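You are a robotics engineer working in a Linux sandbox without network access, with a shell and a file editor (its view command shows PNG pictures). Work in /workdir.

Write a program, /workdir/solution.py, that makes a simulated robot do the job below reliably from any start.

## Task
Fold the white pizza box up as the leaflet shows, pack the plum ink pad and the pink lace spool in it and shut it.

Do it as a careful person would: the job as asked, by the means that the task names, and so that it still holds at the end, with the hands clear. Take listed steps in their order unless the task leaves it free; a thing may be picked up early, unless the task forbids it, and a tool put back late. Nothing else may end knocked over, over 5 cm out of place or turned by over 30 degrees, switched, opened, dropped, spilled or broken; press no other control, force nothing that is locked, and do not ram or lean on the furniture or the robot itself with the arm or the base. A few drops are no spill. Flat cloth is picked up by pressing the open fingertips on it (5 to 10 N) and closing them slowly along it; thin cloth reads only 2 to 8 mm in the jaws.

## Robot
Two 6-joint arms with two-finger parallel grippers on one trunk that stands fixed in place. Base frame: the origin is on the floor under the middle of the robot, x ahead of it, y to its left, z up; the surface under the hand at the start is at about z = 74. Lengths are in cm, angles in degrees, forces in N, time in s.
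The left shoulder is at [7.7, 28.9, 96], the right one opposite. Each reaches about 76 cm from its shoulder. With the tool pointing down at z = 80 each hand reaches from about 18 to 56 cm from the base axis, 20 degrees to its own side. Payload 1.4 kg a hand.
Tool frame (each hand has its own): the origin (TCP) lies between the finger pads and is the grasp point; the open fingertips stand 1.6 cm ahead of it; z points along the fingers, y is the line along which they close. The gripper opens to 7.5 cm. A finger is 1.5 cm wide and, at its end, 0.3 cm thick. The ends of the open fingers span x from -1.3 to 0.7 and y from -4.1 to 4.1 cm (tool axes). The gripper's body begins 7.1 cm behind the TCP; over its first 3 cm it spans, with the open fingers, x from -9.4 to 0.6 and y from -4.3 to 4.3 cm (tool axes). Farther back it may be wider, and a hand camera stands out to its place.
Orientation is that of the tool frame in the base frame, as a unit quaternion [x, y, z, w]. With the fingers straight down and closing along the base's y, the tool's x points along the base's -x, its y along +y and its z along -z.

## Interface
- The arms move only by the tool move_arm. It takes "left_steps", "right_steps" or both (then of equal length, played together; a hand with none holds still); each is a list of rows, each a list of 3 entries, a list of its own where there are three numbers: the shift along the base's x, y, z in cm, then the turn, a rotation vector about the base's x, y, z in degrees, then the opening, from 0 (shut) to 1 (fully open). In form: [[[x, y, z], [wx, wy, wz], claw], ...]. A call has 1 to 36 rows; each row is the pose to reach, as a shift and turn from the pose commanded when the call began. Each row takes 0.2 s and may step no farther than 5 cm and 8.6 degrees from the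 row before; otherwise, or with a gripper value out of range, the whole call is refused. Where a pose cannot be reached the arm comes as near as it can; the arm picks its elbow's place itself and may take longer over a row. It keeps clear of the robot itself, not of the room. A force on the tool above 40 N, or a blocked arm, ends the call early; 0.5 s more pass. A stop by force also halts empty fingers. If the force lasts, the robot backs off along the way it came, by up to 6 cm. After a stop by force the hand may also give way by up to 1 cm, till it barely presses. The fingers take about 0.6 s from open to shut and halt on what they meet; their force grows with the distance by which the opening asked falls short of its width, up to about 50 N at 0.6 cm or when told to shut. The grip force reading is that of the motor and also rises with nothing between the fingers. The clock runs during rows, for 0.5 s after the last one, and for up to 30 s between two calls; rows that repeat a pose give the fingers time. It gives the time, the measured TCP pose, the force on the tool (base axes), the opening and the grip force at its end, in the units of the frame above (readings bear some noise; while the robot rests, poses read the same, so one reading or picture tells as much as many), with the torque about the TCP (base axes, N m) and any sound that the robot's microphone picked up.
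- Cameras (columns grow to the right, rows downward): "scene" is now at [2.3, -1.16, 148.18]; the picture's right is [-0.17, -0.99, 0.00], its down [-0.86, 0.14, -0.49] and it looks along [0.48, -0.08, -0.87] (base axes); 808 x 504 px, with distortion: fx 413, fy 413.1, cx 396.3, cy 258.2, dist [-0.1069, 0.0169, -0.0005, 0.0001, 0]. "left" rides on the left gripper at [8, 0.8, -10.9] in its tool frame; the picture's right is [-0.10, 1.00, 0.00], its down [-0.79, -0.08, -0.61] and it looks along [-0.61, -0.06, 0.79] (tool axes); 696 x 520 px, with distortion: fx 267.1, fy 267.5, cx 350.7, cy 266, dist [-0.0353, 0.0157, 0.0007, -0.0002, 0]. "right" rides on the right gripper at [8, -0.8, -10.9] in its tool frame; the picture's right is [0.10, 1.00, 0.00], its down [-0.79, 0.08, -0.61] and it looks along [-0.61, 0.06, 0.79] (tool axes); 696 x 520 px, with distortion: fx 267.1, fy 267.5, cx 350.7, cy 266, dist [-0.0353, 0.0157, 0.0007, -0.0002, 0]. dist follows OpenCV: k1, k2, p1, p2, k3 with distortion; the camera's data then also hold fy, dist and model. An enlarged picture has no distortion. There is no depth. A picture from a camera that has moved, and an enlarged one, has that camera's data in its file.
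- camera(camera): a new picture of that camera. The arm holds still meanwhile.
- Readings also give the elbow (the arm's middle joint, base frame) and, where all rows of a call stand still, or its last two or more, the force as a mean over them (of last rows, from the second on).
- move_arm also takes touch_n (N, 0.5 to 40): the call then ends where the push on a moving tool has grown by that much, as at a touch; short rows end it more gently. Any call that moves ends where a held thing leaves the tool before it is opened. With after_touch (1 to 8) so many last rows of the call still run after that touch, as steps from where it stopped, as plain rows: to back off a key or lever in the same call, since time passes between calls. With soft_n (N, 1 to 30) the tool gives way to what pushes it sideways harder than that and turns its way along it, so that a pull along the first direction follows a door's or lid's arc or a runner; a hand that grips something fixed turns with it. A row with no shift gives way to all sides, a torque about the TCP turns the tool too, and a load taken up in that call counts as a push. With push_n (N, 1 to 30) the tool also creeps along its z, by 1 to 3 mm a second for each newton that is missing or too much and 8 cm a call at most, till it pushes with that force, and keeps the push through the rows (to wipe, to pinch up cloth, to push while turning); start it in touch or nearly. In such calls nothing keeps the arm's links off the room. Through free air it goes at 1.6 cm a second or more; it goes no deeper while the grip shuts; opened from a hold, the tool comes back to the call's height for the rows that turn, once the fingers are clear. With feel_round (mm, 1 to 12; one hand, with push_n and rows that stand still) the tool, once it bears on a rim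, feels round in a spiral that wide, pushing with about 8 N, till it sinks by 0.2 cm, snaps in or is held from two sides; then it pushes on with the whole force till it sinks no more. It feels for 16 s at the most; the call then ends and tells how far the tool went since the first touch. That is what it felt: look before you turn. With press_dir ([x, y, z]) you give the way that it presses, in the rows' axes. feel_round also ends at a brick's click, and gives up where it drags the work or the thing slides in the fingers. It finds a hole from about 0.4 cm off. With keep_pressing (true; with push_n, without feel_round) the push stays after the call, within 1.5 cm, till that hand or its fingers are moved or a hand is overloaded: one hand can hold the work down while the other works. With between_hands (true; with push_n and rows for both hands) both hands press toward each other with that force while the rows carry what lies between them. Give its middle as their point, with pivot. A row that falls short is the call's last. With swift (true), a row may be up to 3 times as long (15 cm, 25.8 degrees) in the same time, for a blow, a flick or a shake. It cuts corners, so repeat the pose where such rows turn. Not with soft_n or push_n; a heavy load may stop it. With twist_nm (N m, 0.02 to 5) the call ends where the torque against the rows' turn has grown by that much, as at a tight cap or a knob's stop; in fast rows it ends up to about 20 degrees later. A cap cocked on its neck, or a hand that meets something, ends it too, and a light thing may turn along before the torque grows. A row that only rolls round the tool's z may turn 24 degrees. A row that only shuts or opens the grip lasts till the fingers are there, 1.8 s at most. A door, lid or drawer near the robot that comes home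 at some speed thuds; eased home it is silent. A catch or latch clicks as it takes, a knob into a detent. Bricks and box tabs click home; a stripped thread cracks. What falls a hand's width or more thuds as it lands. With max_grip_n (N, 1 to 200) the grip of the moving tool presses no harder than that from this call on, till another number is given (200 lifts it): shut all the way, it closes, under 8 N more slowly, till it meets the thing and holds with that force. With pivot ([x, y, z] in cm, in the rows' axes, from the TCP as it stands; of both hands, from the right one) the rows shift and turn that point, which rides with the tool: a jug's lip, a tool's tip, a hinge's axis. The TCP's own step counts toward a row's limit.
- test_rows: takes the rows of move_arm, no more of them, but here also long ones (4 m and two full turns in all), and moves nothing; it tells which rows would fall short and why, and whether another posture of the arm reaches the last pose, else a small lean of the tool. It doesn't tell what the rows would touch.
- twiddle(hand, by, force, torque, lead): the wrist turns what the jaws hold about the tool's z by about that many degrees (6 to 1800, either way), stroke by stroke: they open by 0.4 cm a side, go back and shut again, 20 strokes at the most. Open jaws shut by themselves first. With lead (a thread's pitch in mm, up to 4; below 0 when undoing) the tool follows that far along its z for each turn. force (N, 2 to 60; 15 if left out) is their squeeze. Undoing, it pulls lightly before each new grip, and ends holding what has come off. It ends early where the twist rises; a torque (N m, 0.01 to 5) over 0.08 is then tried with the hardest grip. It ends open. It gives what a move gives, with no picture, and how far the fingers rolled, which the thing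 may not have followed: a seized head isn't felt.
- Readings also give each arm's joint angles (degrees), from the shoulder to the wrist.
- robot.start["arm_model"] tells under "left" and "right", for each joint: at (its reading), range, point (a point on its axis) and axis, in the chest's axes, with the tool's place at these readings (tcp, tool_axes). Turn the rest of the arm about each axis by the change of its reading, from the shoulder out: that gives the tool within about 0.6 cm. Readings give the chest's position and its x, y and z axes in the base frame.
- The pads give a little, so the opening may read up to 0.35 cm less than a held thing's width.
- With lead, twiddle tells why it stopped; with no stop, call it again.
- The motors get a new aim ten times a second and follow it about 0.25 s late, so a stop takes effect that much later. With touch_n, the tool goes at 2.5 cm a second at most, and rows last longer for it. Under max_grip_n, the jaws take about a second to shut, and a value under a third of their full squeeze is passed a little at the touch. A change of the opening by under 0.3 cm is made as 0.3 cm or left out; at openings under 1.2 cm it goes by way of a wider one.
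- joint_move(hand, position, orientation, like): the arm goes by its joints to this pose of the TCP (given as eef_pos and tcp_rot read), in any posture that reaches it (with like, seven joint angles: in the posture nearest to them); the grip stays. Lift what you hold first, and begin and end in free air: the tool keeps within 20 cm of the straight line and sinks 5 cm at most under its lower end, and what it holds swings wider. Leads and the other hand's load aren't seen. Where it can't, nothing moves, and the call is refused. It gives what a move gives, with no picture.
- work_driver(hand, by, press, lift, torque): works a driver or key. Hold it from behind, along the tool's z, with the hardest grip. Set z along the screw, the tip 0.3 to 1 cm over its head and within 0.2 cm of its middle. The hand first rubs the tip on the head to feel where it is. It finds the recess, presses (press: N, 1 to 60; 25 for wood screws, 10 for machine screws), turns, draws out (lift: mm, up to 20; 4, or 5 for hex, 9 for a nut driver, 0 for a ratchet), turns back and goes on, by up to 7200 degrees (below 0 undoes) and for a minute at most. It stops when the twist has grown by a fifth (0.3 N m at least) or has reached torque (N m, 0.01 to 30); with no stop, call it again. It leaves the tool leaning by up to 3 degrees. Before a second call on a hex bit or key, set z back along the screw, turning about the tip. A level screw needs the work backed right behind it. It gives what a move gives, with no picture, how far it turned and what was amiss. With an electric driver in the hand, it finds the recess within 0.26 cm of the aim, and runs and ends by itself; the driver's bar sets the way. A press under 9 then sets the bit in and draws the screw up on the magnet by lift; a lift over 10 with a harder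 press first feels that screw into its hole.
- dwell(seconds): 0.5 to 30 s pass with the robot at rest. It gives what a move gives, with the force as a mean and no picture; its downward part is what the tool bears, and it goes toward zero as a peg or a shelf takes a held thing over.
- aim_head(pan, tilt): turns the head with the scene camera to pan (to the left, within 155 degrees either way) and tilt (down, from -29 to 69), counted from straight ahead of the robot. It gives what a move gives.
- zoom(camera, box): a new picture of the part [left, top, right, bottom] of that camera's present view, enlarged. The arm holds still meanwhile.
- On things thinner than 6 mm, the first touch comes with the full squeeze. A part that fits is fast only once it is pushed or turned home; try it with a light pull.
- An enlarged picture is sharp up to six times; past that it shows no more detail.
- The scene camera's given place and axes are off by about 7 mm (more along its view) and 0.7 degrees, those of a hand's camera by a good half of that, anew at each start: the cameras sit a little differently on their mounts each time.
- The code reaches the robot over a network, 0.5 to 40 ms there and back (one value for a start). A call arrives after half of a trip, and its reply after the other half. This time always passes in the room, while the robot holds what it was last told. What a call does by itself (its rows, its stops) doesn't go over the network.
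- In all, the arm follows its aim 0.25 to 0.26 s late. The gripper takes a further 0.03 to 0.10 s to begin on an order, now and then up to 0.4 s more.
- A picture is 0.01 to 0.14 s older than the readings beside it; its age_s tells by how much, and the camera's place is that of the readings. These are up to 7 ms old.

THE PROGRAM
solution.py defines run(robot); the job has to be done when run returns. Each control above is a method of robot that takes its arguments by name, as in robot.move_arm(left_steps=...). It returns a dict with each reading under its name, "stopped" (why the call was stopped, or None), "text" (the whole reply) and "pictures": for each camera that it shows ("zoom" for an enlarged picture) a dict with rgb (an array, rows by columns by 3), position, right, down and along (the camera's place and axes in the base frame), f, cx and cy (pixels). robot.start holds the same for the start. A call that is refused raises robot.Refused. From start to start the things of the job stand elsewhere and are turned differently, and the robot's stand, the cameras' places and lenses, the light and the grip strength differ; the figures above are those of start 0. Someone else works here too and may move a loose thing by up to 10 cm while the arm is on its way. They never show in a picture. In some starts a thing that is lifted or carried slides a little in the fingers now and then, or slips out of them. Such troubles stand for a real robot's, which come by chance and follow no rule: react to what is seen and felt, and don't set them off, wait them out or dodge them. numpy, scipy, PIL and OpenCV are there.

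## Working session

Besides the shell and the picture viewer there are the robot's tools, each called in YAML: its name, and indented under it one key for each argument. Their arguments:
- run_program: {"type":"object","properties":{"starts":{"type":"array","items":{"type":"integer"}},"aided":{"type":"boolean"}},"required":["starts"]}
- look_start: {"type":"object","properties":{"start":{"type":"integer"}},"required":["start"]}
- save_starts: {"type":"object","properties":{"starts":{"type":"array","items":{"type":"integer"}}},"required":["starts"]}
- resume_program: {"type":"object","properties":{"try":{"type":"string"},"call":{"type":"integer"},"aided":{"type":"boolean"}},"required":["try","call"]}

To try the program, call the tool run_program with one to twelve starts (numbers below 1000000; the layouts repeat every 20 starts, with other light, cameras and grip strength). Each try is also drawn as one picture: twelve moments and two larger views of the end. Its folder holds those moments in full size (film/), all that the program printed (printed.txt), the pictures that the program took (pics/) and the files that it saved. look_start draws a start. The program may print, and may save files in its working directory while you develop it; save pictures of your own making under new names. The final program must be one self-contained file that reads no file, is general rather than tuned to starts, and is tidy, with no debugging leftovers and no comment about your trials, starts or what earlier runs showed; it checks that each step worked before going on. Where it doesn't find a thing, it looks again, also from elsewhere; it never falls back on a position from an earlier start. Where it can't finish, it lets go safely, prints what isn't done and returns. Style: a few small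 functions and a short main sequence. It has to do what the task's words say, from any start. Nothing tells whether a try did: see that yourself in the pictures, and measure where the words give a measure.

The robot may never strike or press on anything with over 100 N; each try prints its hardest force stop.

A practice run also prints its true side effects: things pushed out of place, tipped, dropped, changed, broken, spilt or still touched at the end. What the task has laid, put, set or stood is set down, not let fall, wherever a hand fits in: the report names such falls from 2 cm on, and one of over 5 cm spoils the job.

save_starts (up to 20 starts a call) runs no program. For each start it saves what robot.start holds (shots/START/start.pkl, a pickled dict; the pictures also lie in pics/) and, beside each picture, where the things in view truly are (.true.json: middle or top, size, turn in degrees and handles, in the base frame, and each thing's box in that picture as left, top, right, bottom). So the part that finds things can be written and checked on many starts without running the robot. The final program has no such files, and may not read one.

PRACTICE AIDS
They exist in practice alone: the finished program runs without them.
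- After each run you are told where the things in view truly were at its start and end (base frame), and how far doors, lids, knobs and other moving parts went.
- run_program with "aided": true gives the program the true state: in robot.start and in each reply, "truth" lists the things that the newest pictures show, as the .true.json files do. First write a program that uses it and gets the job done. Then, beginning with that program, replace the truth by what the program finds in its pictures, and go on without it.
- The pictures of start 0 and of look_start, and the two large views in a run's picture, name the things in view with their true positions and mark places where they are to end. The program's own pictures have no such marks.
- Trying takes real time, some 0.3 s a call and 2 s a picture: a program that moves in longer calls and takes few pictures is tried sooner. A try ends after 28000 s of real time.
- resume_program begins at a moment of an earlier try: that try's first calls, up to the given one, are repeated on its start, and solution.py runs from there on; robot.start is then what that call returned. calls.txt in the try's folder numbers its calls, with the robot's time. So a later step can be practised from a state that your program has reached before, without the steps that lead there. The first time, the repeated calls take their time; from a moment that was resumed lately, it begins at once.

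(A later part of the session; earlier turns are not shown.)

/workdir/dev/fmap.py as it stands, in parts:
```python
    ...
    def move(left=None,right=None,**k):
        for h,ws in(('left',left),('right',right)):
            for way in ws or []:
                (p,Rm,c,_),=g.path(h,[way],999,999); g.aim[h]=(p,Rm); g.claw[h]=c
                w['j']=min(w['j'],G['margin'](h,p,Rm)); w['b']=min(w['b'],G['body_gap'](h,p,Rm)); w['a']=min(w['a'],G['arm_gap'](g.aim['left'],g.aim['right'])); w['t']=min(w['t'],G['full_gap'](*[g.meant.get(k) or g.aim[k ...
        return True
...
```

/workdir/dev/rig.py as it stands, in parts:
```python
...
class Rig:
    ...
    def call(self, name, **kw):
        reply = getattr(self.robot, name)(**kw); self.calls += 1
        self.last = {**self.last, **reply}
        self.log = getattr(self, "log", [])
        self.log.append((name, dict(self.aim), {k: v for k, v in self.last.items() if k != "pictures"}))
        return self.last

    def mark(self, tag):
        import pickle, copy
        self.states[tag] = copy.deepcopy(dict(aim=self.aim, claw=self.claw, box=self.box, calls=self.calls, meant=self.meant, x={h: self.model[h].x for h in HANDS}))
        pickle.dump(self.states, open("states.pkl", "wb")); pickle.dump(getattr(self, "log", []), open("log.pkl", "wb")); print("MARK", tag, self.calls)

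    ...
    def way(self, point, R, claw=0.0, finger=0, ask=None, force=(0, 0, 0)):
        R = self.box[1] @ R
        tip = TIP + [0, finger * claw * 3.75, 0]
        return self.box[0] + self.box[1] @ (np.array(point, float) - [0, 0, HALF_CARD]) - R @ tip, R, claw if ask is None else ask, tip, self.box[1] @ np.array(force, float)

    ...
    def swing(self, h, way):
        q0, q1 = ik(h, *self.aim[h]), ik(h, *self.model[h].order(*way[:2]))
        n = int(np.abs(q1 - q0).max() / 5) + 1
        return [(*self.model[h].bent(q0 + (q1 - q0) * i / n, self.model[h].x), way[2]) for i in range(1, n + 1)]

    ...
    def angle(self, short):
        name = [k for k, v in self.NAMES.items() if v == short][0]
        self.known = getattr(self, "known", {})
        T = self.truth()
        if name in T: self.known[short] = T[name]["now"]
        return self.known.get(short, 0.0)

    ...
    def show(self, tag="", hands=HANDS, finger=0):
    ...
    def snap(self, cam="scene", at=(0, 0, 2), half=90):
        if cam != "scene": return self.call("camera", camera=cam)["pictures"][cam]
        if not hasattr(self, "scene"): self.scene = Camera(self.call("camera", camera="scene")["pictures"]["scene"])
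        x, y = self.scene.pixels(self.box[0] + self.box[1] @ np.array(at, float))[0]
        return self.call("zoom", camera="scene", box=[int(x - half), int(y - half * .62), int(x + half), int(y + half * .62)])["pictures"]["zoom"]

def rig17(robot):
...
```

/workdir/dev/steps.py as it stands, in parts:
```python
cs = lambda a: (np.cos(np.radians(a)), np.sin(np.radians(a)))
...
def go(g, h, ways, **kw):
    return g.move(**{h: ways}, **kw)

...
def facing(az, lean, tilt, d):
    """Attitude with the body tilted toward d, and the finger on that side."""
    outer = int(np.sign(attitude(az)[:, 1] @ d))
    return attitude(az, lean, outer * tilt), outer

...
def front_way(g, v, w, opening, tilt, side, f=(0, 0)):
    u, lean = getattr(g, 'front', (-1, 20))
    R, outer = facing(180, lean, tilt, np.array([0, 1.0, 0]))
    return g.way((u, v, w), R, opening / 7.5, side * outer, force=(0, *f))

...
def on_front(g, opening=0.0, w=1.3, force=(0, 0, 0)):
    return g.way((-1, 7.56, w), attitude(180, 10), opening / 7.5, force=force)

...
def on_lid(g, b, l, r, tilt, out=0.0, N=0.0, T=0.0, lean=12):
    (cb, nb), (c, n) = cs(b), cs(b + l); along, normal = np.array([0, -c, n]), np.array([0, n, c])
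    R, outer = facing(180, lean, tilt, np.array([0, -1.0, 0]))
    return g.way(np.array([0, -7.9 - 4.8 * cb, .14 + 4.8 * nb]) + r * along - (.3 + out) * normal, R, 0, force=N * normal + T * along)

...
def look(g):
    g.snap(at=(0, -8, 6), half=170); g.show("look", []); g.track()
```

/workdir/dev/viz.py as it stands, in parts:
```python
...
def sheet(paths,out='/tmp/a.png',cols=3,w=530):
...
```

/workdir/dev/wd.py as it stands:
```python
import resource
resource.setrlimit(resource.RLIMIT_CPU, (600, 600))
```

resume_program:
  try: "041_start17"
  call: 117
  aided: true

```text
start 17: the program ran to its end; ended at 467 s after 40 calls; force stops 0; side effects: kit box front is still touched; kit box inner is still touched; picture: runs/051_start17/film.png
truly, at the start (base frame, cm): white pizza box middle [36.2, 5.1, 74.1], turned 178.0 degrees; plum ink pad middle [47.3, 34.3, 74.8], turned -69.0 degrees; white pizza box inside top [36.2, 4.9, 74.3], turned 178.0 degrees; pink lace spool middle [47.8, -30.7, 74.9], turned -83.0 degrees; white pizza box wall top middle [36.7, 18.2, 74.1], turned to -0.0 degrees (shut 90.0, open 0.0); white pizza box front wall middle [36.6, 15.4, 74.1], turned to -0.0 degrees (shut 90.0, open 0.0); white pizza box inner wall middle [36.8, 20.9, 74.1], turned to 0.0 degrees (shut 90.0, open 0.0); white pizza box lid middle [35.5, -15.0, 74.1], turned to 0.0 degrees (shut 90.0, open 0.0); white pizza box back wall middle [35.8, -5.2, 74.1], turned to -0.0 degrees (shut 90.0, open 0.0); white pizza box right lid wing middle [25.4, -14.9, 74.1], turned to 0.0 degrees (shut 90.0, open 0.0); white pizza box right back ear middle [24.8, -4.8, 74.1], turned to 0.0 degrees (shut 90.0, open 0.0); white pizza box right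 front ear middle [25.5, 16.0, 74.1], turned to -0.0 degrees (shut 90.0, open 0.0); white pizza box left front ear middle [47.6, 15.2, 74.1], turned to -0.0 degrees (shut 90.0, open 0.0); white pizza box lid flap middle [35.1, -24.3, 74.1], turned to 0.0 degrees (shut 90.0, open 0.0); white pizza box left lid wing middle [45.5, -15.7, 74.1], turned to 0.0 degrees (shut 90.0, open 0.0); white pizza box left back ear middle [46.9, -5.6, 74.1], turned to 0.0 degrees (shut 90.0, open 0.0)
truly, at the end (base frame, cm): white pizza box middle [40.2, 6.4, 74.1], turned -180.0 degrees; plum ink pad middle [47.3, 34.3, 74.8], turned -69.0 degrees; white pizza box inside top [40.2, 6.2, 74.3], turned -180.0 degrees; pink lace spool middle [47.8, -30.7, 74.9], turned -83.0 degrees; white pizza box inner wall middle [40.2, 13.6, 76.7], turned to 100.1 degrees (shut 90.0, open 0.0); white pizza box front wall middle [40.2, 14.3, 76.6], turned to 90.2 degrees (shut 90.0, open 0.0); white pizza box wall top middle [40.2, 13.9, 79.0], turned to 80.5 degrees (shut 90.0, open 0.0); white pizza box right front ear middle [34.4, 14.0, 76.6], turned to 89.7 degrees (shut 90.0, open 0.0); white pizza box left front ear middle [45.9, 14.0, 76.6], turned to 89.7 degrees (shut 90.0, open 0.0); white pizza box right side middle [31.5, 6.4, 76.6], turned to 88.8 degrees (shut 90.0, open 0.0); white pizza box left side middle [48.9, 6.4, 76.6], turned to 88.8 degrees (shut 90.0, open 0.0); white pizza box lid flap middle [40.2, -13.6, 89.7], turned to 90.0 degrees (shut 90.0, open 0.0); white pizza box right back ear middle [34.2, -1.4, 76.6], turned to 85.1 degrees (shut 90.0, open 0.0); white pizza box left back ear middle [46.2, -1.4, 76.6], turned to 85.1 degrees (shut 90.0, open 0.0); white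 pizza box back wall middle [40.2, -3.3, 75.8], turned to 42.8 degrees (shut 90.0, open 0.0); white pizza box lid middle [40.2, -10.0, 82.9], turned to 4.9 degrees (shut 90.0, open 0.0)
truly, parts that move: white pizza box wall top turns from 90 (shut) to 0 (open) degrees: -0 at the start, -0 to 80.5 on the way, 80.5 at the end; white pizza box front wall turns from 90 (shut) to 0 (open) degrees: -0 at the start, -0 to 90.5 on the way, 90.2 at the end; white pizza box inner wall turns from 90 (shut) to 0 (open) degrees: 0 at the start, 0 to 100.5 on the way, 100.1 at the end; white pizza box lid turns from 90 (shut) to 0 (open) degrees: 0 at the start, -0.3 to 17 on the way, 4.9 at the end; white pizza box back wall turns from 90 (shut) to 0 (open) degrees: -0 at the start, -0 to 90.6 on the way, 42.8 at the end; white pizza box right lid wing turns from 90 (shut) to 0 (open) degrees: 0 at the start, 0 to 152.5 on the way, 90.2 at the end; white pizza box right back ear turns from 90 (shut) to 0 (open) degrees: 0 at the start, 0 to 90.1 on the way, 85.1 at the end; white pizza box right front ear turns from 90 (shut) to 0 (open) degrees: -0 at the start, -0 to 89.9 on the way, 89.7 at the end
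=83 front=90 top=80 inner=100
down#122 L[-0.97 7.29 1.26] f[-0.2 1. 0.9]|4 w0.8 R[-0.14 -26.96 8.49] f[4. 5.9 -0.9]|4 w0.0 box[0.2 -0.3 0.3] 1 t2 lid=11 flap=2
raised#123 R[-0.07 -20.21 16.5 ] f[3.7 5.9 0.8]|5 w0.0 box[0.3 0. 0.2] 1 t1 nBe=85 lid=15
slid#124 R[-0.18 -11.87 7.9 ] f[1.6 9.9 -0.8]|5 w0.0 box[0.2 0.4 0.1] 1 t0 fBe=87 nBe=87 back=58 lid=8
pushed#125 L[-1.01 7.88 1.27] f[-0.1 -0.8 0.4]|2 w0.8 R[-0.1 -7.05 7.66] f[1.3 11.7 -2.6]|7 w0.0 box[0.2 0.4 -0. ] 1 t0 fBe=90 nBe=90 back=90 lid=10
rest#127 box[0.2 0.3 -0. ] 1 t0 fBe=85 nBe=85 back=42 lid=0
MARK back 127
look#130 box[0.2 -0.3 0.1] -9 t0 
STOPPED stopped in row 20 (right hand): the arm was blocked (arm near the robot's body); the commanded pose is now the measured one []
astride#131 R[-11.41 -22.04 12.16] f[0. 0. 0.]|2 w7.0 box[0.1 0.1 0.1] -9 t0 
STOPPED None ["right hand out of reach, approached as far as the arm can: row 1 (row 1: the arm would meet the robot's body; short by 0.9 cm and 0.0 degrees)"]
grip 0.1#132 R[-11.12 -20.97 11.33] f[0. 0. 0.]|3 w7.0 box[0.1 0.1 0.1] -9 t0 
wing 153#133 R[-5.78 -15.28 14.6 ] f[-1.5 0.6 -5.1]|8 w0.2 box[0.1 0.4 0.1] -9 t0 back=47 lid=14 flap=-6 nW=152
rest#135 box[0.1 0.4 0.1] -9 t0 back=40 lid=1 flap=-1 nW=90
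MARK wing1 135
look#137 box[0.2 0.2 0.1] -27 t0 
astride#138 R[10.77 -19.98 11.2 ] f[-0.2 0.6 -0.5]|2 w7.0 box[-0. -0.1 0.1] -27 t0 
grip 56.9#139 R[10.74 -19.45 11.61] f[0.8 -1.2 1.2]|3 w0.2 box[0. -0.1 0.1] -27 t0 fW=14
wing 153#140 R[5.56 -16.3 13.9 ] f[2.1 0.9 -3.4]|6 w0.2 box[0. -0.1 0.1] -27 t0 lid=11 flap=-5 fW=151
rest#142 box[0. -0.1 0.1] -27 t0 lid=2 flap=-1 fW=90
MARK wing2 142
look#144 box[0.1 0.2 -0. ] 0 t0 
grip#145 R[0.99 -23.47 14.55] f[0.5 0.7 -0.5]|1 w0.2 box[0.1 0. -0. ] 0 t0 
flap#146 R[1.1 -25.31 4.05] f[1.1 -3.3 -1. ]|5 w0.2 box[0. -0.1 0.1] 0 t0 nBe=83 back=9 flap=152
rest#148 R[0.94 -19.87 15.42] f[0.8 -1.2 -2.3]|6 w4.0 box[0. -0.1 -0. ] 0 t0 fBe=82 flap=90
look#150 box[0. -0.1 -0. ] 0 t0 back=21
MARK flap 150
under#151 R[-0.52 -24.29 3.65] f[-2.3 -6.5 2.7]|4 w0.0 box[0. 0. -0.] 0 t0 
raised#152 R[-0.2 -17.81 13.35] f[1.1 2.6 0.3]|4 w0.0 box[0. 0. 0.1] 0 t0 nBe=86 back=51 lid=5
slid#153 R[-0.35 -11.46 8.25] f[0.2 0.9 -0.8]|4 w0.0 box[0. 0. -0.] 0 t0 fBe=87 back=64 lid=6
pushed#154 L[-1.1 7.86 1.28] f[-0.1 -0.9 -0. ]|3 w0.8 R[-0.26 -6.57 7.97] f[0.3 2.8 -0.5]|6 w0.0 box[0.1 0.4 -0. ] 0 t0 fBe=90 nBe=90 back=91 lid=16
rest#156 box[0.1 0.3 -0. ] 0 t0 fBe=85 nBe=85 back=43 lid=5
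look#157 box[0.1 0.3 -0. ] 0 t0 
MARK back2 157
```

View /workdir/runs/051_start17/film.png

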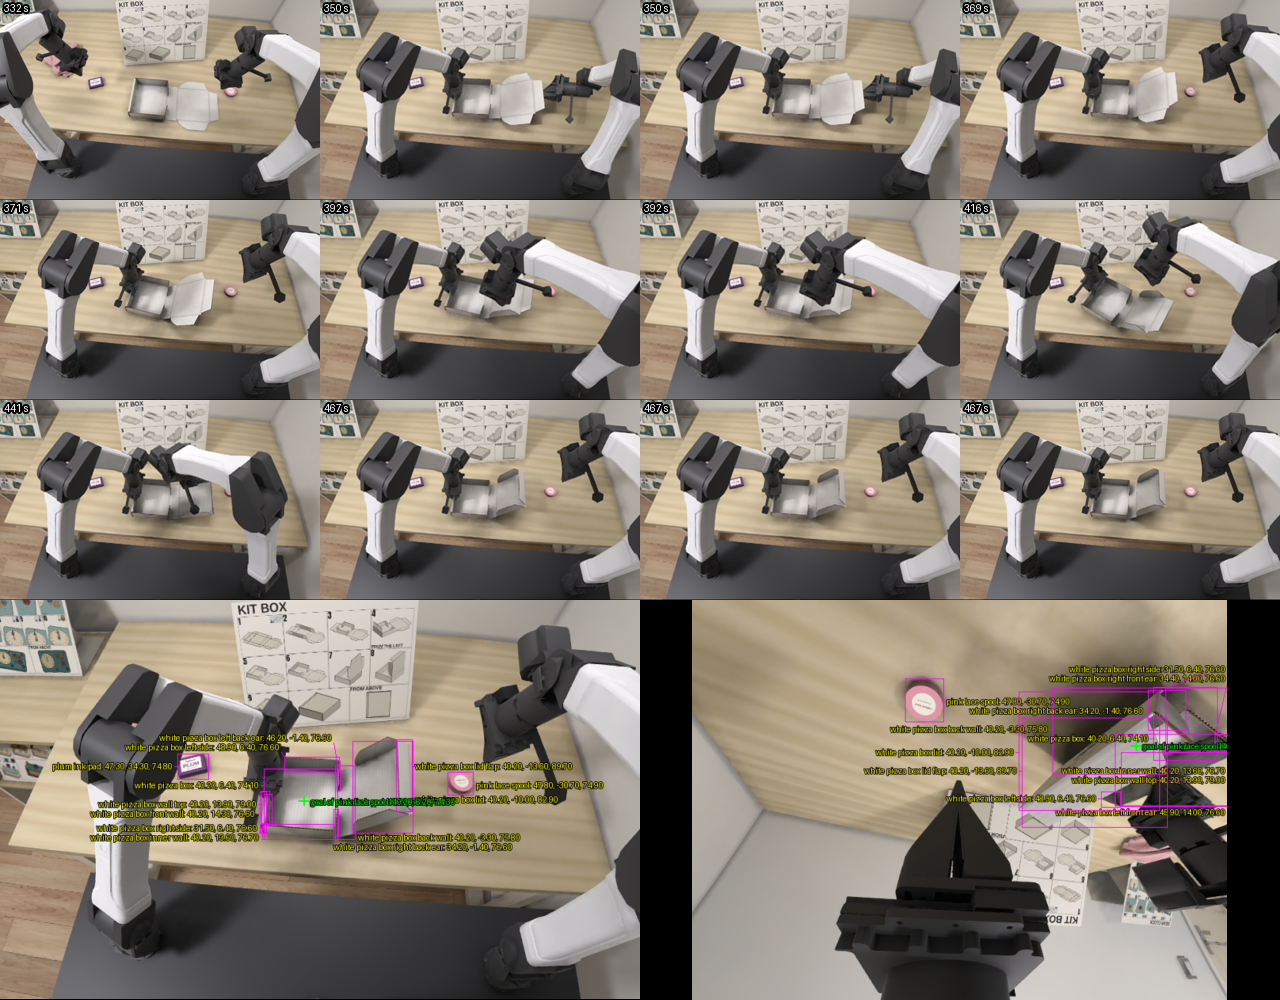

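```bash
cd /workdir
cat dev/e36.py dev/e37.py; cat dev/boxm.py
```

```text
def run(robot):
    g = rig17(robot); g.expect = {"far": 89, "near": 89, "front": 90, "top": 80, "inner": 100, "lid": 35, "back": 47, "far wing": 82, "near wing": 84, "flap": 85, **{f"{a} {b} ear": 85 for a in ("far", "near") for b in ("front", "back")}}
    h = "right"; g.expect.update(back=80, lid=35)
    go(g, h, [on_lid(g, b, 35, 2.5, 55, 0, 4, 2) for b in (65, 75, 85)], cm=1); g.show("push"); g.call("dwell", seconds=5); g.expect.update(back=45)
    go(g, h, [on_lid(g, b, 35, 2.5, 55) for b in (75, 60, 45)] + [on_lid(g, 45, 35, 2.5, 55, 3)], cm=1.5); g.show("free")
    go(g, "left", [on_front(g, 3)] * 3 + [on_front(g, 3, 9)]); g.track()
    go(g, "left", g.swing("left", at_front(g, 13, 10)) + [at_front(g, 11, 3.3), at_front(g, 9.1, 3.3)], cm=2); g.show("stop"); g.mark("stop")
    b0, l0 = g.angle("back"), g.angle("lid")
    go(g, h, [on_lid(g, b0, l0, 2.5, 55, 0, 1)], cm=1); g.show("touch")
    g.expect.update(back=90, lid=35)
    g.move(left=[at_front(g, 9.1, 3.3, (0, -3, 0))], right=[on_lid(g, b, l0, 2.5, 55, 0, 4.5, 2) for b in np.linspace(b0 + 8, 91, 5)], cm=1); g.show("up"); g.snap(at=(0, 0, 6), half=110); g.mark("backup")
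    g.track()
    for part in ((45, 52, 58), (64, 70, 75), (80, 85, 90)):
        go(g, h, [on_lid(g, 91, l, 2.5, np.interp(l, (40, 90), (55, 40)), 0, 6, 4) for l in part], cm=.5); g.show(f"l={part[-1]}"); g.snap(at=(0, 0, 6), half=110)
    go(g, h, [on_lid(g, 91, 90, 2.5, 40, 0, 14, 6)] * 3, cm=.5); g.show("pressed"); g.snap(at=(0, 0, 6), half=110); g.mark("down")
def run(robot):
    g = rig17(robot); g.expect = {"far": 89, "near": 89, "front": 90, "top": 80, "inner": 100, "lid": 40, "back": 20, "far wing": 82, "near wing": 84, "flap": 85, **{f"{a} {b} ear": 85 for a in ("far", "near") for b in ("front", "back")}}
    h = "right"
    go(g, h, [g.way((0, -17, 1.5), facing(180, 12, 55, np.array([0, -1.0, 0]))[0]), on_back(g, 20, 55, 4.6, .8), on_back(g, 22, 55, 4.2, 0, 2)], cm=1); g.show("touch")
    g.expect.update(back=90, lid=35)
    for part in ((30, 40, 50, 60), (70, 80, 91)):
        g.move(left=[at_front(g, 8.9, 3.3, (0, -5, 0))], right=[on_back(g, b, 55, 3.8, 0, 6) for b in part], cm=1); g.show("up")
    g.snap(at=(0, 0, 6), half=110); g.mark("backup"); g.track()
    for part in (((55, 2), (55, 4), (50, 6)), ((45, 7), (38, 7.5), (30, 7.5)), ((25, 7.5), (20, 7.5)), ((15, 7.5), (11, 7.5), (7, 7.5))):
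        go(g, h, [on_back(g, 91, t, 3.8, 0, 7, 0, o, 1) for t, o in part], cm=.5, deg=3); g.show(f"t={part[-1]}", finger=1); g.snap(at=(0, 0, 6), half=110)
    g.mark("down")
def mirrored(half):
    return half + [(-u, v) for u, v in half[::-1]]

def blank():
    """Panels of the flat blank: name -> (parent, point on the crease, crease axis, outline)."""
    U, V = np.array([1.0, 0, 0]), np.array([0, 1.0, 0])
    parts = {
        "base": (None, (0, 0), U, mirrored([(8.65, -7.9), (8.65, 7.9)])),
        "front": ("base", (0, 7.9), U, mirrored([(8.75, 7.9), (8.75, 12.72)])),
        "top": ("front", (0, 12.72), U, mirrored([(8.38, 12.72), (8.35, 13.4)])),
        "inner": ("top", (0, 13.4), U, mirrored([(8.35, 13.4), (8.08, 17.95), (6.5, 17.95), (6.3, 18.25), (3.2, 18.25), (3.0, 17.95)])),
        "back": ("base", (0, -7.9), -U, mirrored([(8.65, -12.7), (8.65, -7.9)])),
        "lid": ("back", (0, -12.7), -U, mirrored([(8.22, -27.47), (8.22, -12.7)])),
        "flap": ("lid", (0, -27.5), -U, mirrored([(6.55, -31.38), (7.7, -27.5)])),
    }
    for s, tag in ((1, "far"), (-1, "near")):
        def side(points):
            return [(s * u, v) for u, v in points][::s]
        parts[tag] = ("base", (s * 8.65, 0), -s * V, side([(8.65, -7.58), (13.45, -7.58), (13.45, 7.58), (8.65, 7.58)]))
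        parts[tag + " front ear"] = (tag, (0, 7.58), U, side([(8.95, 7.58), (13.25, 7.58), (13.25, 11.6), (12.3, 13.53), (8.95, 13.53)]))
        parts[tag + " back ear"] = (tag, (0, -7.58), -U, side([(8.95, -13.03), (12.27, -13.03), (13.25, -11.1), (13.25, -7.58), (8.95, -7.58)]))
        parts[tag + " wing"] = ("lid", (s * 8.2, 0), -s * V, side([(8.22, -26.62), (12.15, -25.2), (12.15, -17.6), (11.0, -15.4), (9.8, -14.0), (8.9, -13.4), (8.22, -13.3)]))
    return parts

PANELS = blank()
HALF_CARD = 0.14

def placed(angles):
    """Rotation and shift of each panel in the box frame, for the given crease angles."""
    out = {}
    for name, (parent, point, axis, _) in PANELS.items():
        if parent is None:
            out[name] = (np.eye(3), np.zeros(3))
            continue
        R, p = rot(axis, angles.get(name, 0.0)), np.array([*point, 0.0])
        Rp, tp = out[parent]
        out[name] = (Rp @ R, Rp @ (p - R @ p) + tp)
    return out
```

```bash
cd /workdir && cat >> dev/steps.py <<'E'

def behind(g, v, w, tilt, opening, f=(0, 0), lean=12):
    R, outer = facing(180, lean, tilt, np.array([0, -1.0, 0]))
    return g.way((0, v, w), R, opening / 7.5, outer, force=(0, *f))

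def lid_tilt(l, opening, w0=3.8):
    c, n = cs(l)
    return np.degrees(np.arccos(-(.14 - .14 * c + (4.94 - w0) * n) / opening)) - l
E
cat > dev/e39.py <<'E'
def run(robot):
    g = rig17(robot); g.expect = {"far": 89, "near": 89, "front": 90, "top": 80, "inner": 100, "lid": 5, "back": 43, "far wing": 90, "near wing": 90, "flap": 90, **{f"{a} {b} ear": 85 for a in ("far", "near") for b in ("front", "back")}}
    h = "right"; g.front = (0, 12)
    go(g, h, g.swing(h, on_lid(g, 43, 5, 11, 72, 6)) + [on_lid(g, 43, 5, 11, 72, 0)]); g.show("touch", [h])
    g.expect.update(back=68, lid=52)
    go(g, h, [on_lid(g, 43 + 25 * k, 5 + 47 * k, 11, 72 - 15 * k, 0, 1) for k in np.linspace(.1, 1, 10)], cm=2); g.show("prefold", [h])
    g.call("dwell", seconds=3); g.expect.update(back=47, lid=35)
    go(g, h, [on_lid(g, 68 - 23 * k, 52 - 20 * k, 11, 57 + 9 * k) for k in (.3, .6, 1)] + [behind(g, -18, 10, 66, 2.5)], cm=2); g.show("rest", [])
    go(g, "left", [on_front(g, 3)] * 3 + [on_front(g, 3, 9)]); look(g)
    S = lambda o, H=0, v=8.04: front_way(g, v, 4.0, o, 55, 1, (-H, 0))
    g.move(left=[front_way(g, 12, 9, 1, 40, 1), S(1, 0, 10), S(1, 0, 8.3)], right=[behind(g, -16, 3, 66, 2.5), behind(g, -12.8, 2.6, 66, 2.5)], cm=2); g.show("stop"); g.mark("stop")
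    g.expect.update(back=90, lid=40)
    path = [(-12, 2.85, 1), (-11, 3.2, 2), (-10, 3.45, 3), (-9, 3.65, 4), (-8.04, 3.8, 5), (-8.04, 3.8, 5)]
    g.move(left=[S(1, H) for v, w, H in path], right=[behind(g, v, w, 66, 2.5, (H, -1)) for v, w, H in path], cm=1.2); g.show("up"); g.snap(at=(0, 0, 6), half=110); g.mark("backup")
    for part in (((45, 3.5), (50, 4.5), (55, 5.5), (60, 6.5)), ((64, 7), (68, 7.5))):
        g.expect.update(lid=part[-1][0])
        go(g, h, [behind(g, -8.04, 3.8, lid_tilt(l, o), o, (5, -1.5)) for l, o in part], cm=.5, deg=4); g.show(f"l={part[-1][0]}")
    g.snap(at=(0, 0, 6), half=110); g.mark("half")
    go(g, "left", [S(2, 5), S(2.6, 5), S(2.6, 5), S(2.6, 5)]); g.show("tuck"); g.snap(at=(0, 0, 6), half=110)
    g.expect.update(lid=80)
    go(g, h, [behind(g, -8.04, 3.8, lid_tilt(l, 7.5), 7.5, (5, -2.5)) for l in (71, 74, 77, 80, 82)], cm=.5, deg=4); g.show("l=82"); g.snap(at=(0, 0, 6), half=110)
    g.expect.update(lid=90)
    g.move(left=[S(1, 5)] * 3, right=[behind(g, -8.04, 3.8, lid_tilt(l, 7.5), 7.5, (5, -4)) for l in (85, 88, 91, 93)], cm=.5, deg=4); g.show("l=93"); g.snap(at=(0, 0, 6), half=110); g.mark("down")
    g.call("dwell", seconds=5)
    g.move(left=[S(1), S(1, 0, 10), front_way(g, 14, 12, 1, 40, 1)], right=[behind(g, -8.3, 3.8, 8, 7.5), behind(g, -9.3, 4.2, 8, 7.5), behind(g, -10, 12, 8, 7.5)], cm=1); g.show("free", []); g.snap(at=(0, 0, 4), half=110); g.show("look", []); g.mark("free")
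E
timeout 120 python3 dev/mk.py e39.py 051_start17 back2
```

```text
resume call 157
dry ok, rows 99
run:685 {'rbox': (-0.1, 'lid/1')}
```

resume_program:
  try: "051_start17"
  call: 157
  aided: true

```text
start 17: the program ran to its end; ended at 503 s after 22 calls; force stops 0; side effects: kit box lid is still touched; picture: runs/052_start17/film.png
truly, at the start (base frame, cm): white pizza box middle [36.2, 5.1, 74.1], turned 178.0 degrees; plum ink pad middle [47.3, 34.3, 74.8], turned -69.0 degrees; white pizza box inside top [36.2, 4.9, 74.3], turned 178.0 degrees; pink lace spool middle [47.8, -30.7, 74.9], turned -83.0 degrees; white pizza box wall top middle [36.7, 18.2, 74.1], turned to -0.0 degrees (shut 90.0, open 0.0); white pizza box front wall middle [36.6, 15.4, 74.1], turned to -0.0 degrees (shut 90.0, open 0.0); white pizza box inner wall middle [36.8, 20.9, 74.1], turned to 0.0 degrees (shut 90.0, open 0.0); white pizza box lid middle [35.5, -15.0, 74.1], turned to 0.0 degrees (shut 90.0, open 0.0); white pizza box back wall middle [35.8, -5.2, 74.1], turned to -0.0 degrees (shut 90.0, open 0.0); white pizza box right lid wing middle [25.4, -14.9, 74.1], turned to 0.0 degrees (shut 90.0, open 0.0); white pizza box right back ear middle [24.8, -4.8, 74.1], turned to 0.0 degrees (shut 90.0, open 0.0); white pizza box right front ear middle [25.5, 16.0, 74.1], turned to -0.0 degrees (shut 90.0, open 0.0); white pizza box left front ear middle [47.6, 15.2, 74.1], turned to -0.0 degrees (shut 90.0, open 0.0); white pizza box lid flap middle [35.1, -24.3, 74.1], turned to 0.0 degrees (shut 90.0, open 0.0); white pizza box left lid wing middle [45.5, -15.7, 74.1], turned to 0.0 degrees (shut 90.0, open 0.0); white pizza box left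 back ear middle [46.9, -5.6, 74.1], turned to 0.0 degrees (shut 90.0, open 0.0)
truly, at the end (base frame, cm): white pizza box middle [40.5, 11.4, 74.1], turned -180.0 degrees; plum ink pad middle [47.3, 34.3, 74.8], turned -69.0 degrees; white pizza box inside top [40.5, 11.2, 74.3], turned -180.0 degrees; pink lace spool middle [47.8, -30.7, 74.9], turned -83.0 degrees; white pizza box lid middle [40.5, 3.7, 85.0], turned to 56.3 degrees (shut 90.0, open 0.0); white pizza box wall top middle [40.4, 19.0, 79.0], turned to 81.3 degrees (shut 90.0, open 0.0); white pizza box lid flap middle [40.5, 8.4, 91.0], turned to 90.0 degrees (shut 90.0, open 0.0); white pizza box right lid wing middle [32.3, 5.5, 84.6], turned to 90.1 degrees (shut 90.0, open 0.0); white pizza box left lid wing middle [48.7, 5.5, 84.6], turned to 89.5 degrees (shut 90.0, open 0.0); white pizza box inner wall middle [40.4, 18.6, 76.7], turned to 97.7 degrees (shut 90.0, open 0.0); white pizza box front wall middle [40.4, 19.3, 76.6], turned to 89.5 degrees (shut 90.0, open 0.0); white pizza box back wall middle [40.5, 2.1, 76.2], turned to 56.5 degrees (shut 90.0, open 0.0); white pizza box right front ear middle [34.7, 19.0, 76.6], turned to 89.6 degrees (shut 90.0, open 0.0); white pizza box right back ear middle [34.5, 3.7, 76.6], turned to 86.9 degrees (shut 90.0, open 0.0); white pizza box left back ear middle [46.5, 3.7, 76.6], turned to 86.9 degrees (shut 90.0, open 0.0); white pizza box right side middle [31.8, 11.4, 76.6], turned to 89.2 degrees (shut 90.0, open 0.0)
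truly, parts that move: white pizza box wall top turns from 90 (shut) to 0 (open) degrees: -0 at the start, -0 to 81.3 on the way, 81.3 at the end; white pizza box front wall turns from 90 (shut) to 0 (open) degrees: -0 at the start, -0 to 90.5 on the way, 89.5 at the end; white pizza box inner wall turns from 90 (shut) to 0 (open) degrees: 0 at the start, 0 to 100.5 on the way, 97.7 at the end; white pizza box lid turns from 90 (shut) to 0 (open) degrees: 0 at the start, -0.3 to 88.6 on the way, 56.3 at the end; white pizza box back wall turns from 90 (shut) to 0 (open) degrees: -0 at the start, -0 to 90.8 on the way, 56.5 at the end; white pizza box right lid wing turns from 90 (shut) to 0 (open) degrees: 0 at the start, 0 to 152.5 on the way, 90.1 at the end; white pizza box right back ear turns from 90 (shut) to 0 (open) degrees: 0 at the start, 0 to 98.3 on the way, 86.9 at the end; white pizza box right front ear turns from 90 (shut) to 0 (open) degrees: -0 at the start, -0 to 90.5 on the way, 89.6 at the end
touch#158 R[-0.14 -18.74 11.26] f[-1.6 -7.3 1.5]|5 w0.0 box[0. -0.1 -0. ] 0 t0 far=89 near=89 fFe=90 nBe=85 front=90 top=80 inner=100 back=43 lid=5 flap=90 fW=90 nW=90
prefold#159 R[-0.25 -4.48 14.24] f[0.2 1.2 -0.7]|6 w0.0 box[0. -0.1 0.1] 0 t0 fBe=90 back=90 lid=20
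rest#161 box[0. -0.1 -0. ] 0 t0 fBe=86 back=50 lid=8
look#164 box[0. -0.1 0.1] 0 t0 
stop#165 L[0.14 8.22 4.59] f[1.5 -7.1 -4.2]|6 w0.9 R[-0.1 -12.13 3.8 ] f[-0.1 -3.1 1.1]|4 w2.5 box[0.1 -0.2 0.1] -1 t0 back=55
MARK stop 165
up#166 L[-0.02 7.65 4.79] f[0.6 -7.9 -2.8]|10 w0.9 R[-0.09 -7.7 5.06] f[0.4 10. -2.5]|13 w2.5 box[0.2 0. 0.1] 1 t0 fBe=95 nBe=95 back=91 lid=26
MARK backup 167
l=60#168 L[-0.07 7.56 4.83] f[0.5 -6.5 -2.1]|5 w0.9 R[-0.31 -5.59 5.53] f[-0.1 2.5 2.1]|7 w6.6 box[0.1 -0.2 0.1] 1 t0 nFe=90 fBe=98 nBe=98 lid=63
l=68#169 L[-0.06 7.56 4.83] f[0.4 -6.4 -2.1]|6 w0.9 R[-0.14 -4.87 5.74] f[0.2 6.6 -2.1]|10 w7.5 box[0.2 -0.2 0.2] 1 t1 lid=69
MARK half 170
tuck#171 L[-0.15 7.34 4.79] f[-0.1 -3. 2.2]|6 w2.6 R[-0.1 -4.51 5.9 ] f[0.1 5. -1.1]|8 w7.5 box[0.2 0.1 0.1] 1 t0 fBe=94 nBe=94 lid=66 flap=94
l=82#173 L[0.1 8.1 3.78] f[-0.5 -5. 5.3]|8 w2.6 R[0.42 -3.44 6.27] f[0.7 8.9 -14.1]|17 w7.5 box[0.6 0.9 -0. ] 3 t0 lid=70 flap=98
STOPPED stopped in row 4 (left hand): the held thing left the tool; the commanded pose is now the measured one []
l=93#175 L[0.19 7.74 4.76] f[0. 0. 0.]|3 w1.0 R[0.33 -4.11 4.73] f[0. 0. 0.]|3 w7.5 box[0.6 0. -0. ] 2 t0 inner=98 lid=89 flap=93
MARK down 176
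free#178 box[0.3 5.1 -0. ] 0 t0 fBe=87 nBe=87 back=56 lid=56 flap=90
look#179 box[0.3 5.1 -0. ] 0 t0 
MARK free 179
```

```bash
cd /workdir && ls runs/052_start17/pics | tail -20; cat dev/viz.py | head -60; tail -30 runs/052_start17/calls.txt | cut -c1-200
```

```text
199_zoom.json
199_zoom.png
205_scene.json
205_scene.png
206_zoom.json
206_zoom.png
209_zoom.json
209_zoom.png
212_zoom.json
212_zoom.png
214_zoom.json
214_zoom.png
216_zoom.json
216_zoom.png
218_zoom.json
218_zoom.png
221_zoom.json
221_zoom.png
import json,cv2,numpy as np,pickle,sys
sys.path.insert(0,'/workdir/dev')
from kin import *
np.set_printoptions(precision=2,suppress=True,linewidth=200)
def load(path):
    p={k:(np.array(v) if isinstance(v,list) else v) for k,v in json.load(open(path+'.json')).items()}
    p['rgb']=cv2.imread(path+'.png')[...,::-1].copy(); return p
def project(p, X):
    d = np.atleast_2d(X) - p['position']
    x, y = d @ p['right'] / (d @ p['along']), d @ p['down'] / (d @ p['along'])
    if 'dist' in p:
        r2 = x*x+y*y; k = 1+p['dist'][0]*r2+p['dist'][1]*r2*r2; x, y = x*k, y*k
    return np.c_[p['cx']+p['f']*x, p['cy']+p.get('fy',p['f'])*y]
def sheet(paths,out='/tmp/a.png',cols=3,w=530):
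    ims=[cv2.imread(p) if isinstance(p,str) else p[...,::-1] for p in paths]
    ims=[cv2.resize(i,(w,int(w*i.shape[0]/i.shape[1])),interpolation=cv2.INTER_AREA) for i in ims]
    h=max(i.shape[0] for i in ims); rows=(len(ims)+cols-1)//cols
    S=np.zeros((rows*h,cols*w,3),np.uint8)
    for k,i in enumerate(ims):
        S[k//cols*h:k//cols*h+i.shape[0],k%cols*w:(k%cols+1)*w]=i
        if isinstance(paths[k],str): cv2.putText(S,paths[k].split('/')[-1][:-4],(k%cols*w+3,k//cols*h+14),0,.45,(0,0,255),1)
    cv2.imwrite(out,S)
150 443.9 s zoom
151 448.0 s move_arm
152 450.0 s move_arm
153 451.7 s move_arm
154 453.8 s move_arm
155 461.4 s dwell
156 467.1 s move_arm
157 467.1 s zoom
158 471.1 s move_arm
159 473.6 s move_arm
160 477.2 s dwell
161 479.7 s move_arm
162 481.4 s move_arm
163 481.4 s camera
164 481.4 s zoom
165 483.8 s move_arm
166 485.6 s move_arm
167 485.6 s zoom
168 488.3 s move_arm
169 489.7 s move_arm
170 489.7 s zoom
171 491.0 s move_arm
172 491.1 s zoom
173 492.6 s move_arm
174 492.6 s zoom
175 494.2 s move_arm
176 494.3 s zoom
177 499.8 s dwell
178 502.9 s move_arm
179 502.9 s zoom
```

```bash
cd /workdir && cat > dev/last.py <<'E'
#!/usr/bin/env python3
"""last.py run n [cols w]: contact sheet of the run's last n pictures"""
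import sys,glob; sys.path.insert(0,'/workdir/dev')
from viz import *
r=glob.glob(f'/workdir/runs/{sys.argv[1]}*')[0]
P=sorted(glob.glob(r+'/pics/*.png'))[-int(sys.argv[2]):]
sheet(P,cols=int(sys.argv[3]) if len(sys.argv)>3 else 3,w=int(sys.argv[4]) if len(sys.argv)>4 else 530)
E
python3 dev/last.py 052 6
```

```text
(no output)
```

View /tmp/a.png

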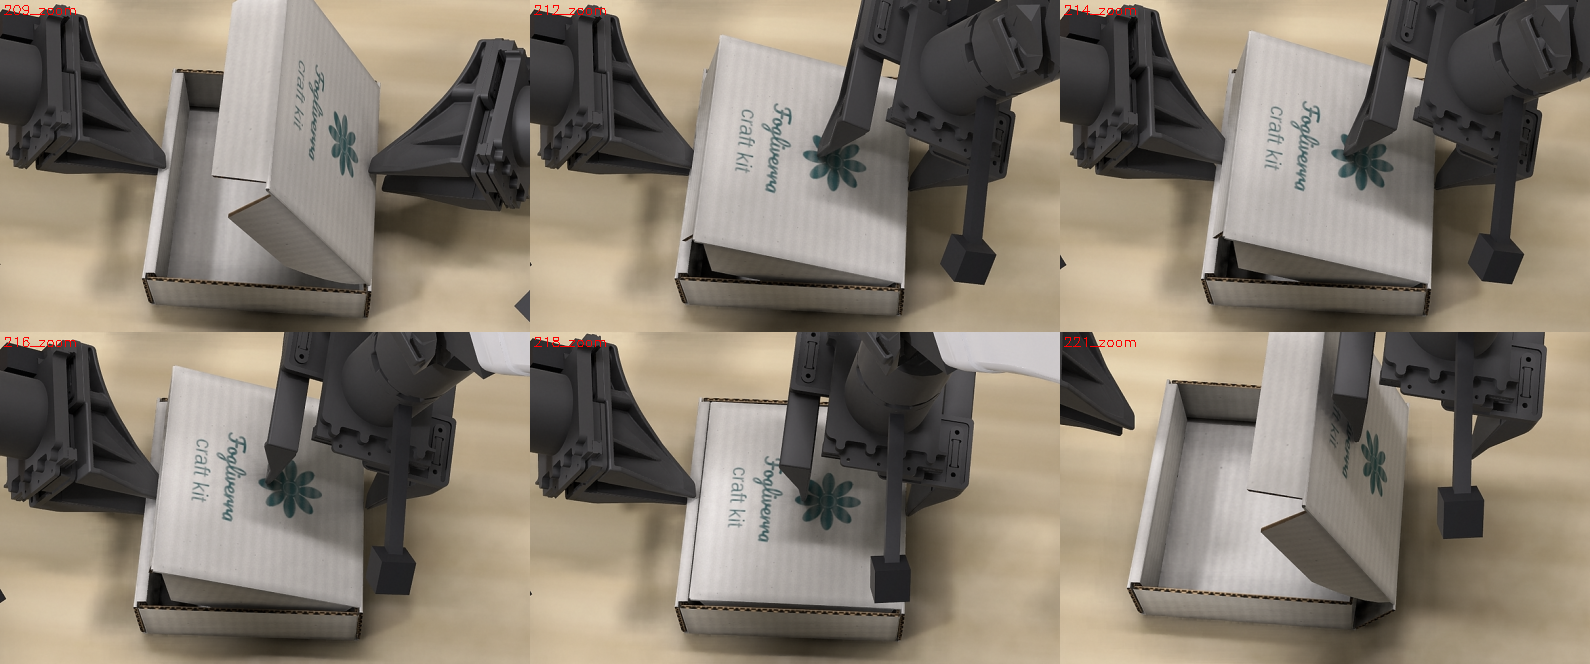

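```bash
cd /workdir
cat > dev/e40.py <<'E'
def run(robot):
    g = rig17(robot); g.expect = {"far": 89, "near": 89, "front": 90, "top": 80, "inner": 100, "lid": 89, "back": 90, "far wing": 90, "near wing": 90, "flap": 90, **{f"{a} {b} ear": 85 for a in ("far", "near") for b in ("front", "back")}}
    h = "right"; g.front = (0, 12)
    S = lambda o, H=0, v=8.04: front_way(g, v, 4.0, o, 55, 1, (-H, 0))
    for V in (6, 12, 17):
        g.move(left=[S(1, 5)] * 3, right=[behind(g, -8.04, 3.8, lid_tilt(92, 7.5), 7.5, (5, -V))] * 3, cm=.5, deg=4); g.show(f"V={V}"); print(g.angle("lid"), g.angle("back"))
    g.snap(at=(0, 0, 4), half=110); g.mark("pressed")
    P = lambda w, N=0: front_way(g, 5.5, w, 0, 30, 0, (0, -N))
    g.move(left=[S(1), S(0, 0, 9.5), front_way(g, 9.5, 7, 0, 45, 0), P(7), P(5.4)], right=[behind(g, -8.04, 3.8, lid_tilt(92, 7.5), 7.5, (3, -12))], cm=1.2); g.show("over")
    for N in (6, 12, 18):
        go(g, "left", [P(5.08, N)] * 3, cm=.4); g.show(f"N={N}"); print(g.angle("lid"), g.angle("back"))
    g.snap(at=(0, 0, 4), half=110); g.mark("pressed2")
    go(g, h, [behind(g, -8.3, 3.8, 12, 7.5), behind(g, -9.3, 4.6, 12, 7.5), behind(g, -12, 9, 20, 7.5), behind(g, -20, 14, 30, 7.5)], cm=1); g.show("right off"); g.snap(at=(0, 0, 4), half=110); g.mark("rightoff")
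    go(g, "left", [P(5.08, 10), P(5.08, 3), P(5.3), P(6), P(8), front_way(g, 14, 14, 0, 30, 0)], cm=.6); g.show("free", []); g.snap(at=(0, 0, 4), half=110); g.show("look", []); g.mark("free")
E
timeout 120 python3 dev/mk.py e40.py 052_start17 down
```

```text
resume call 176
dry ok, rows 101
```

resume_program:
  try: "052_start17"
  call: 176
  aided: true

```text
start 17: the program ran to its end; ended at 519 s after 14 calls; force stops 0; side effects: none; picture: runs/053_start17/film.png
truly, at the start (base frame, cm): white pizza box middle [36.2, 5.1, 74.1], turned 178.0 degrees; plum ink pad middle [47.3, 34.3, 74.8], turned -69.0 degrees; white pizza box inside top [36.2, 4.9, 74.3], turned 178.0 degrees; pink lace spool middle [47.8, -30.7, 74.9], turned -83.0 degrees; white pizza box wall top middle [36.7, 18.2, 74.1], turned to -0.0 degrees (shut 90.0, open 0.0); white pizza box front wall middle [36.6, 15.4, 74.1], turned to -0.0 degrees (shut 90.0, open 0.0); white pizza box inner wall middle [36.8, 20.9, 74.1], turned to 0.0 degrees (shut 90.0, open 0.0); white pizza box lid middle [35.5, -15.0, 74.1], turned to 0.0 degrees (shut 90.0, open 0.0); white pizza box back wall middle [35.8, -5.2, 74.1], turned to -0.0 degrees (shut 90.0, open 0.0); white pizza box right lid wing middle [25.4, -14.9, 74.1], turned to 0.0 degrees (shut 90.0, open 0.0); white pizza box right back ear middle [24.8, -4.8, 74.1], turned to 0.0 degrees (shut 90.0, open 0.0); white pizza box right front ear middle [25.5, 16.0, 74.1], turned to -0.0 degrees (shut 90.0, open 0.0); white pizza box left front ear middle [47.6, 15.2, 74.1], turned to -0.0 degrees (shut 90.0, open 0.0); white pizza box lid flap middle [35.1, -24.3, 74.1], turned to 0.0 degrees (shut 90.0, open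 0.0); white pizza box left lid wing middle [45.5, -15.7, 74.1], turned to 0.0 degrees (shut 90.0, open 0.0); white pizza box left back ear middle [46.9, -5.6, 74.1], turned to 0.0 degrees (shut 90.0, open 0.0)
truly, at the end (base frame, cm): white pizza box middle [40.7, 7.2, 74.1], turned -178.0 degrees; plum ink pad middle [47.3, 34.3, 74.8], turned -69.0 degrees; white pizza box inside top [40.7, 7.1, 74.3], turned -178.0 degrees; pink lace spool middle [47.8, -30.7, 74.9], turned -83.0 degrees; white pizza box lid middle [41.1, -1.6, 85.0], turned to 55.6 degrees (shut 90.0, open 0.0); white pizza box wall top middle [40.4, 14.8, 79.0], turned to 83.3 degrees (shut 90.0, open 0.0); white pizza box lid flap middle [40.9, 2.3, 91.5], turned to 90.1 degrees (shut 90.0, open 0.0); white pizza box front wall middle [40.4, 15.2, 76.6], turned to 89.4 degrees (shut 90.0, open 0.0); white pizza box inner wall middle [40.4, 14.4, 76.7], turned to 95.8 degrees (shut 90.0, open 0.0); white pizza box right lid wing middle [32.8, -0.1, 84.8], turned to 90.1 degrees (shut 90.0, open 0.0); white pizza box right front ear middle [34.7, 14.6, 76.6], turned to 89.6 degrees (shut 90.0, open 0.0); white pizza box left lid wing middle [49.2, 0.5, 84.8], turned to 89.5 degrees (shut 90.0, open 0.0); white pizza box back wall middle [41.1, -2.2, 76.0], turned to 50.6 degrees (shut 90.0, open 0.0); white pizza box right back ear middle [35.0, -0.7, 76.6], turned to 86.7 degrees (shut 90.0, open 0.0); white pizza box left back ear middle [47.0, -0.3, 76.6], turned to 86.7 degrees (shut 90.0, open 0.0); white pizza box left side middle [49.4, 7.6, 76.6], turned to 89.6 degrees (shut 90.0, open 0.0)
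truly, parts that move: white pizza box wall top turns from 90 (shut) to 0 (open) degrees: -0 at the start, -0 to 83.3 on the way, 83.3 at the end; white pizza box front wall turns from 90 (shut) to 0 (open) degrees: -0 at the start, -0 to 90.5 on the way, 89.4 at the end; white pizza box inner wall turns from 90 (shut) to 0 (open) degrees: 0 at the start, 0 to 100.1 on the way, 95.8 at the end; white pizza box lid turns from 90 (shut) to 0 (open) degrees: 0 at the start, 0 to 92 on the way, 55.6 at the end; white pizza box back wall turns from 90 (shut) to 0 (open) degrees: -0 at the start, -0 to 90.8 on the way, 50.6 at the end; white pizza box right lid wing turns from 90 (shut) to 0 (open) degrees: 0 at the start, 0 to 90.1 on the way, 90.1 at the end; white pizza box right back ear turns from 90 (shut) to 0 (open) degrees: 0 at the start, 0 to 98.3 on the way, 86.7 at the end; white pizza box right front ear turns from 90 (shut) to 0 (open) degrees: -0 at the start, -0 to 90.5 on the way, 89.6 at the end
V=6#177 L[0.16 7.67 4.71] f[-0.2 -6.5 -1.8]|11 w1.0 R[0.21 -4.12 4.59] f[-0.3 6.4 -8.6]|14 w7.5 box[0.6 0. -0. ] 2 t0 fFe=90 nFe=90 fBe=94 nBe=94 front=90 top=81 inner=98 back=91 lid=89 flap=93 fW=90 nW=90
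88.9 90.6
V=12#178 L[0.16 7.67 4.71] f[-0.2 -6.5 -1.8]|8 w1.0 R[0.22 -4.16 4.2 ] f[-0.6 6.2 -9.6]|14 w7.5 box[0.6 0. -0. ] 2 t0 lid=92
92.0 90.6
V=17#179 L[0.16 7.67 4.71] f[-0.2 -6.5 -1.8]|9 w1.0 R[0.18 -4.15 4.16] f[-0.7 6.9 -14.1]|18 w7.5 box[0.6 0. -0. ] 2 t0 
92.0 90.6
MARK pressed 181
over#182 L[-0.05 5.41 5.64] f[1.1 -2.4 -3.6]|2 w0.0 R[0.24 -3.33 4.18] f[-0.3 1.9 -6.7]|11 w7.5 box[0.5 0.8 -0. ] 2 t0 top=83 inner=96
N=6#183 L[-0.36 6. 4.64] f[0.2 0.2 -2.7]|5 w0.0 R[0.23 -3.33 4.17] f[-0.3 1.8 -6.6]|9 w7.5 box[0.5 0.8 -0. ] 2 t0 
92.0 90.6
N=12#184 L[-0.33 6.02 4.56] f[-0.5 1.1 -7.7]|10 w0.0 R[0.25 -3.33 4.16] f[-0.3 1.8 -6.5]|9 w7.5 box[0.5 0.8 -0. ] 2 t0 
92.0 90.6
N=18#185 L[-0.4 5.97 4.54] f[-0.7 1.9 -13. ]|17 w0.0 R[0.25 -3.33 4.15] f[-0.4 1.8 -6.3]|9 w7.5 box[0.5 0.8 -0. ] 2 t0 
92.0 90.6
MARK pressed2 186
right off#187 L[-0.41 5.96 4.54] f[-0.7 2. -12.9]|16 w0.0 R[-0.04 -16.46 15.45] f[-0.7 -5.7 8.1]|5 w7.5 box[0.5 0.8 -0. ] 2 t0 far=90 near=90
MARK rightoff 188
free#189 box[0.5 0.9 -0. ] 2 t0 fBe=87 nBe=87 back=51 lid=56 flap=90
look#190 box[0.5 0.9 -0. ] 2 t0 
MARK free 190
```

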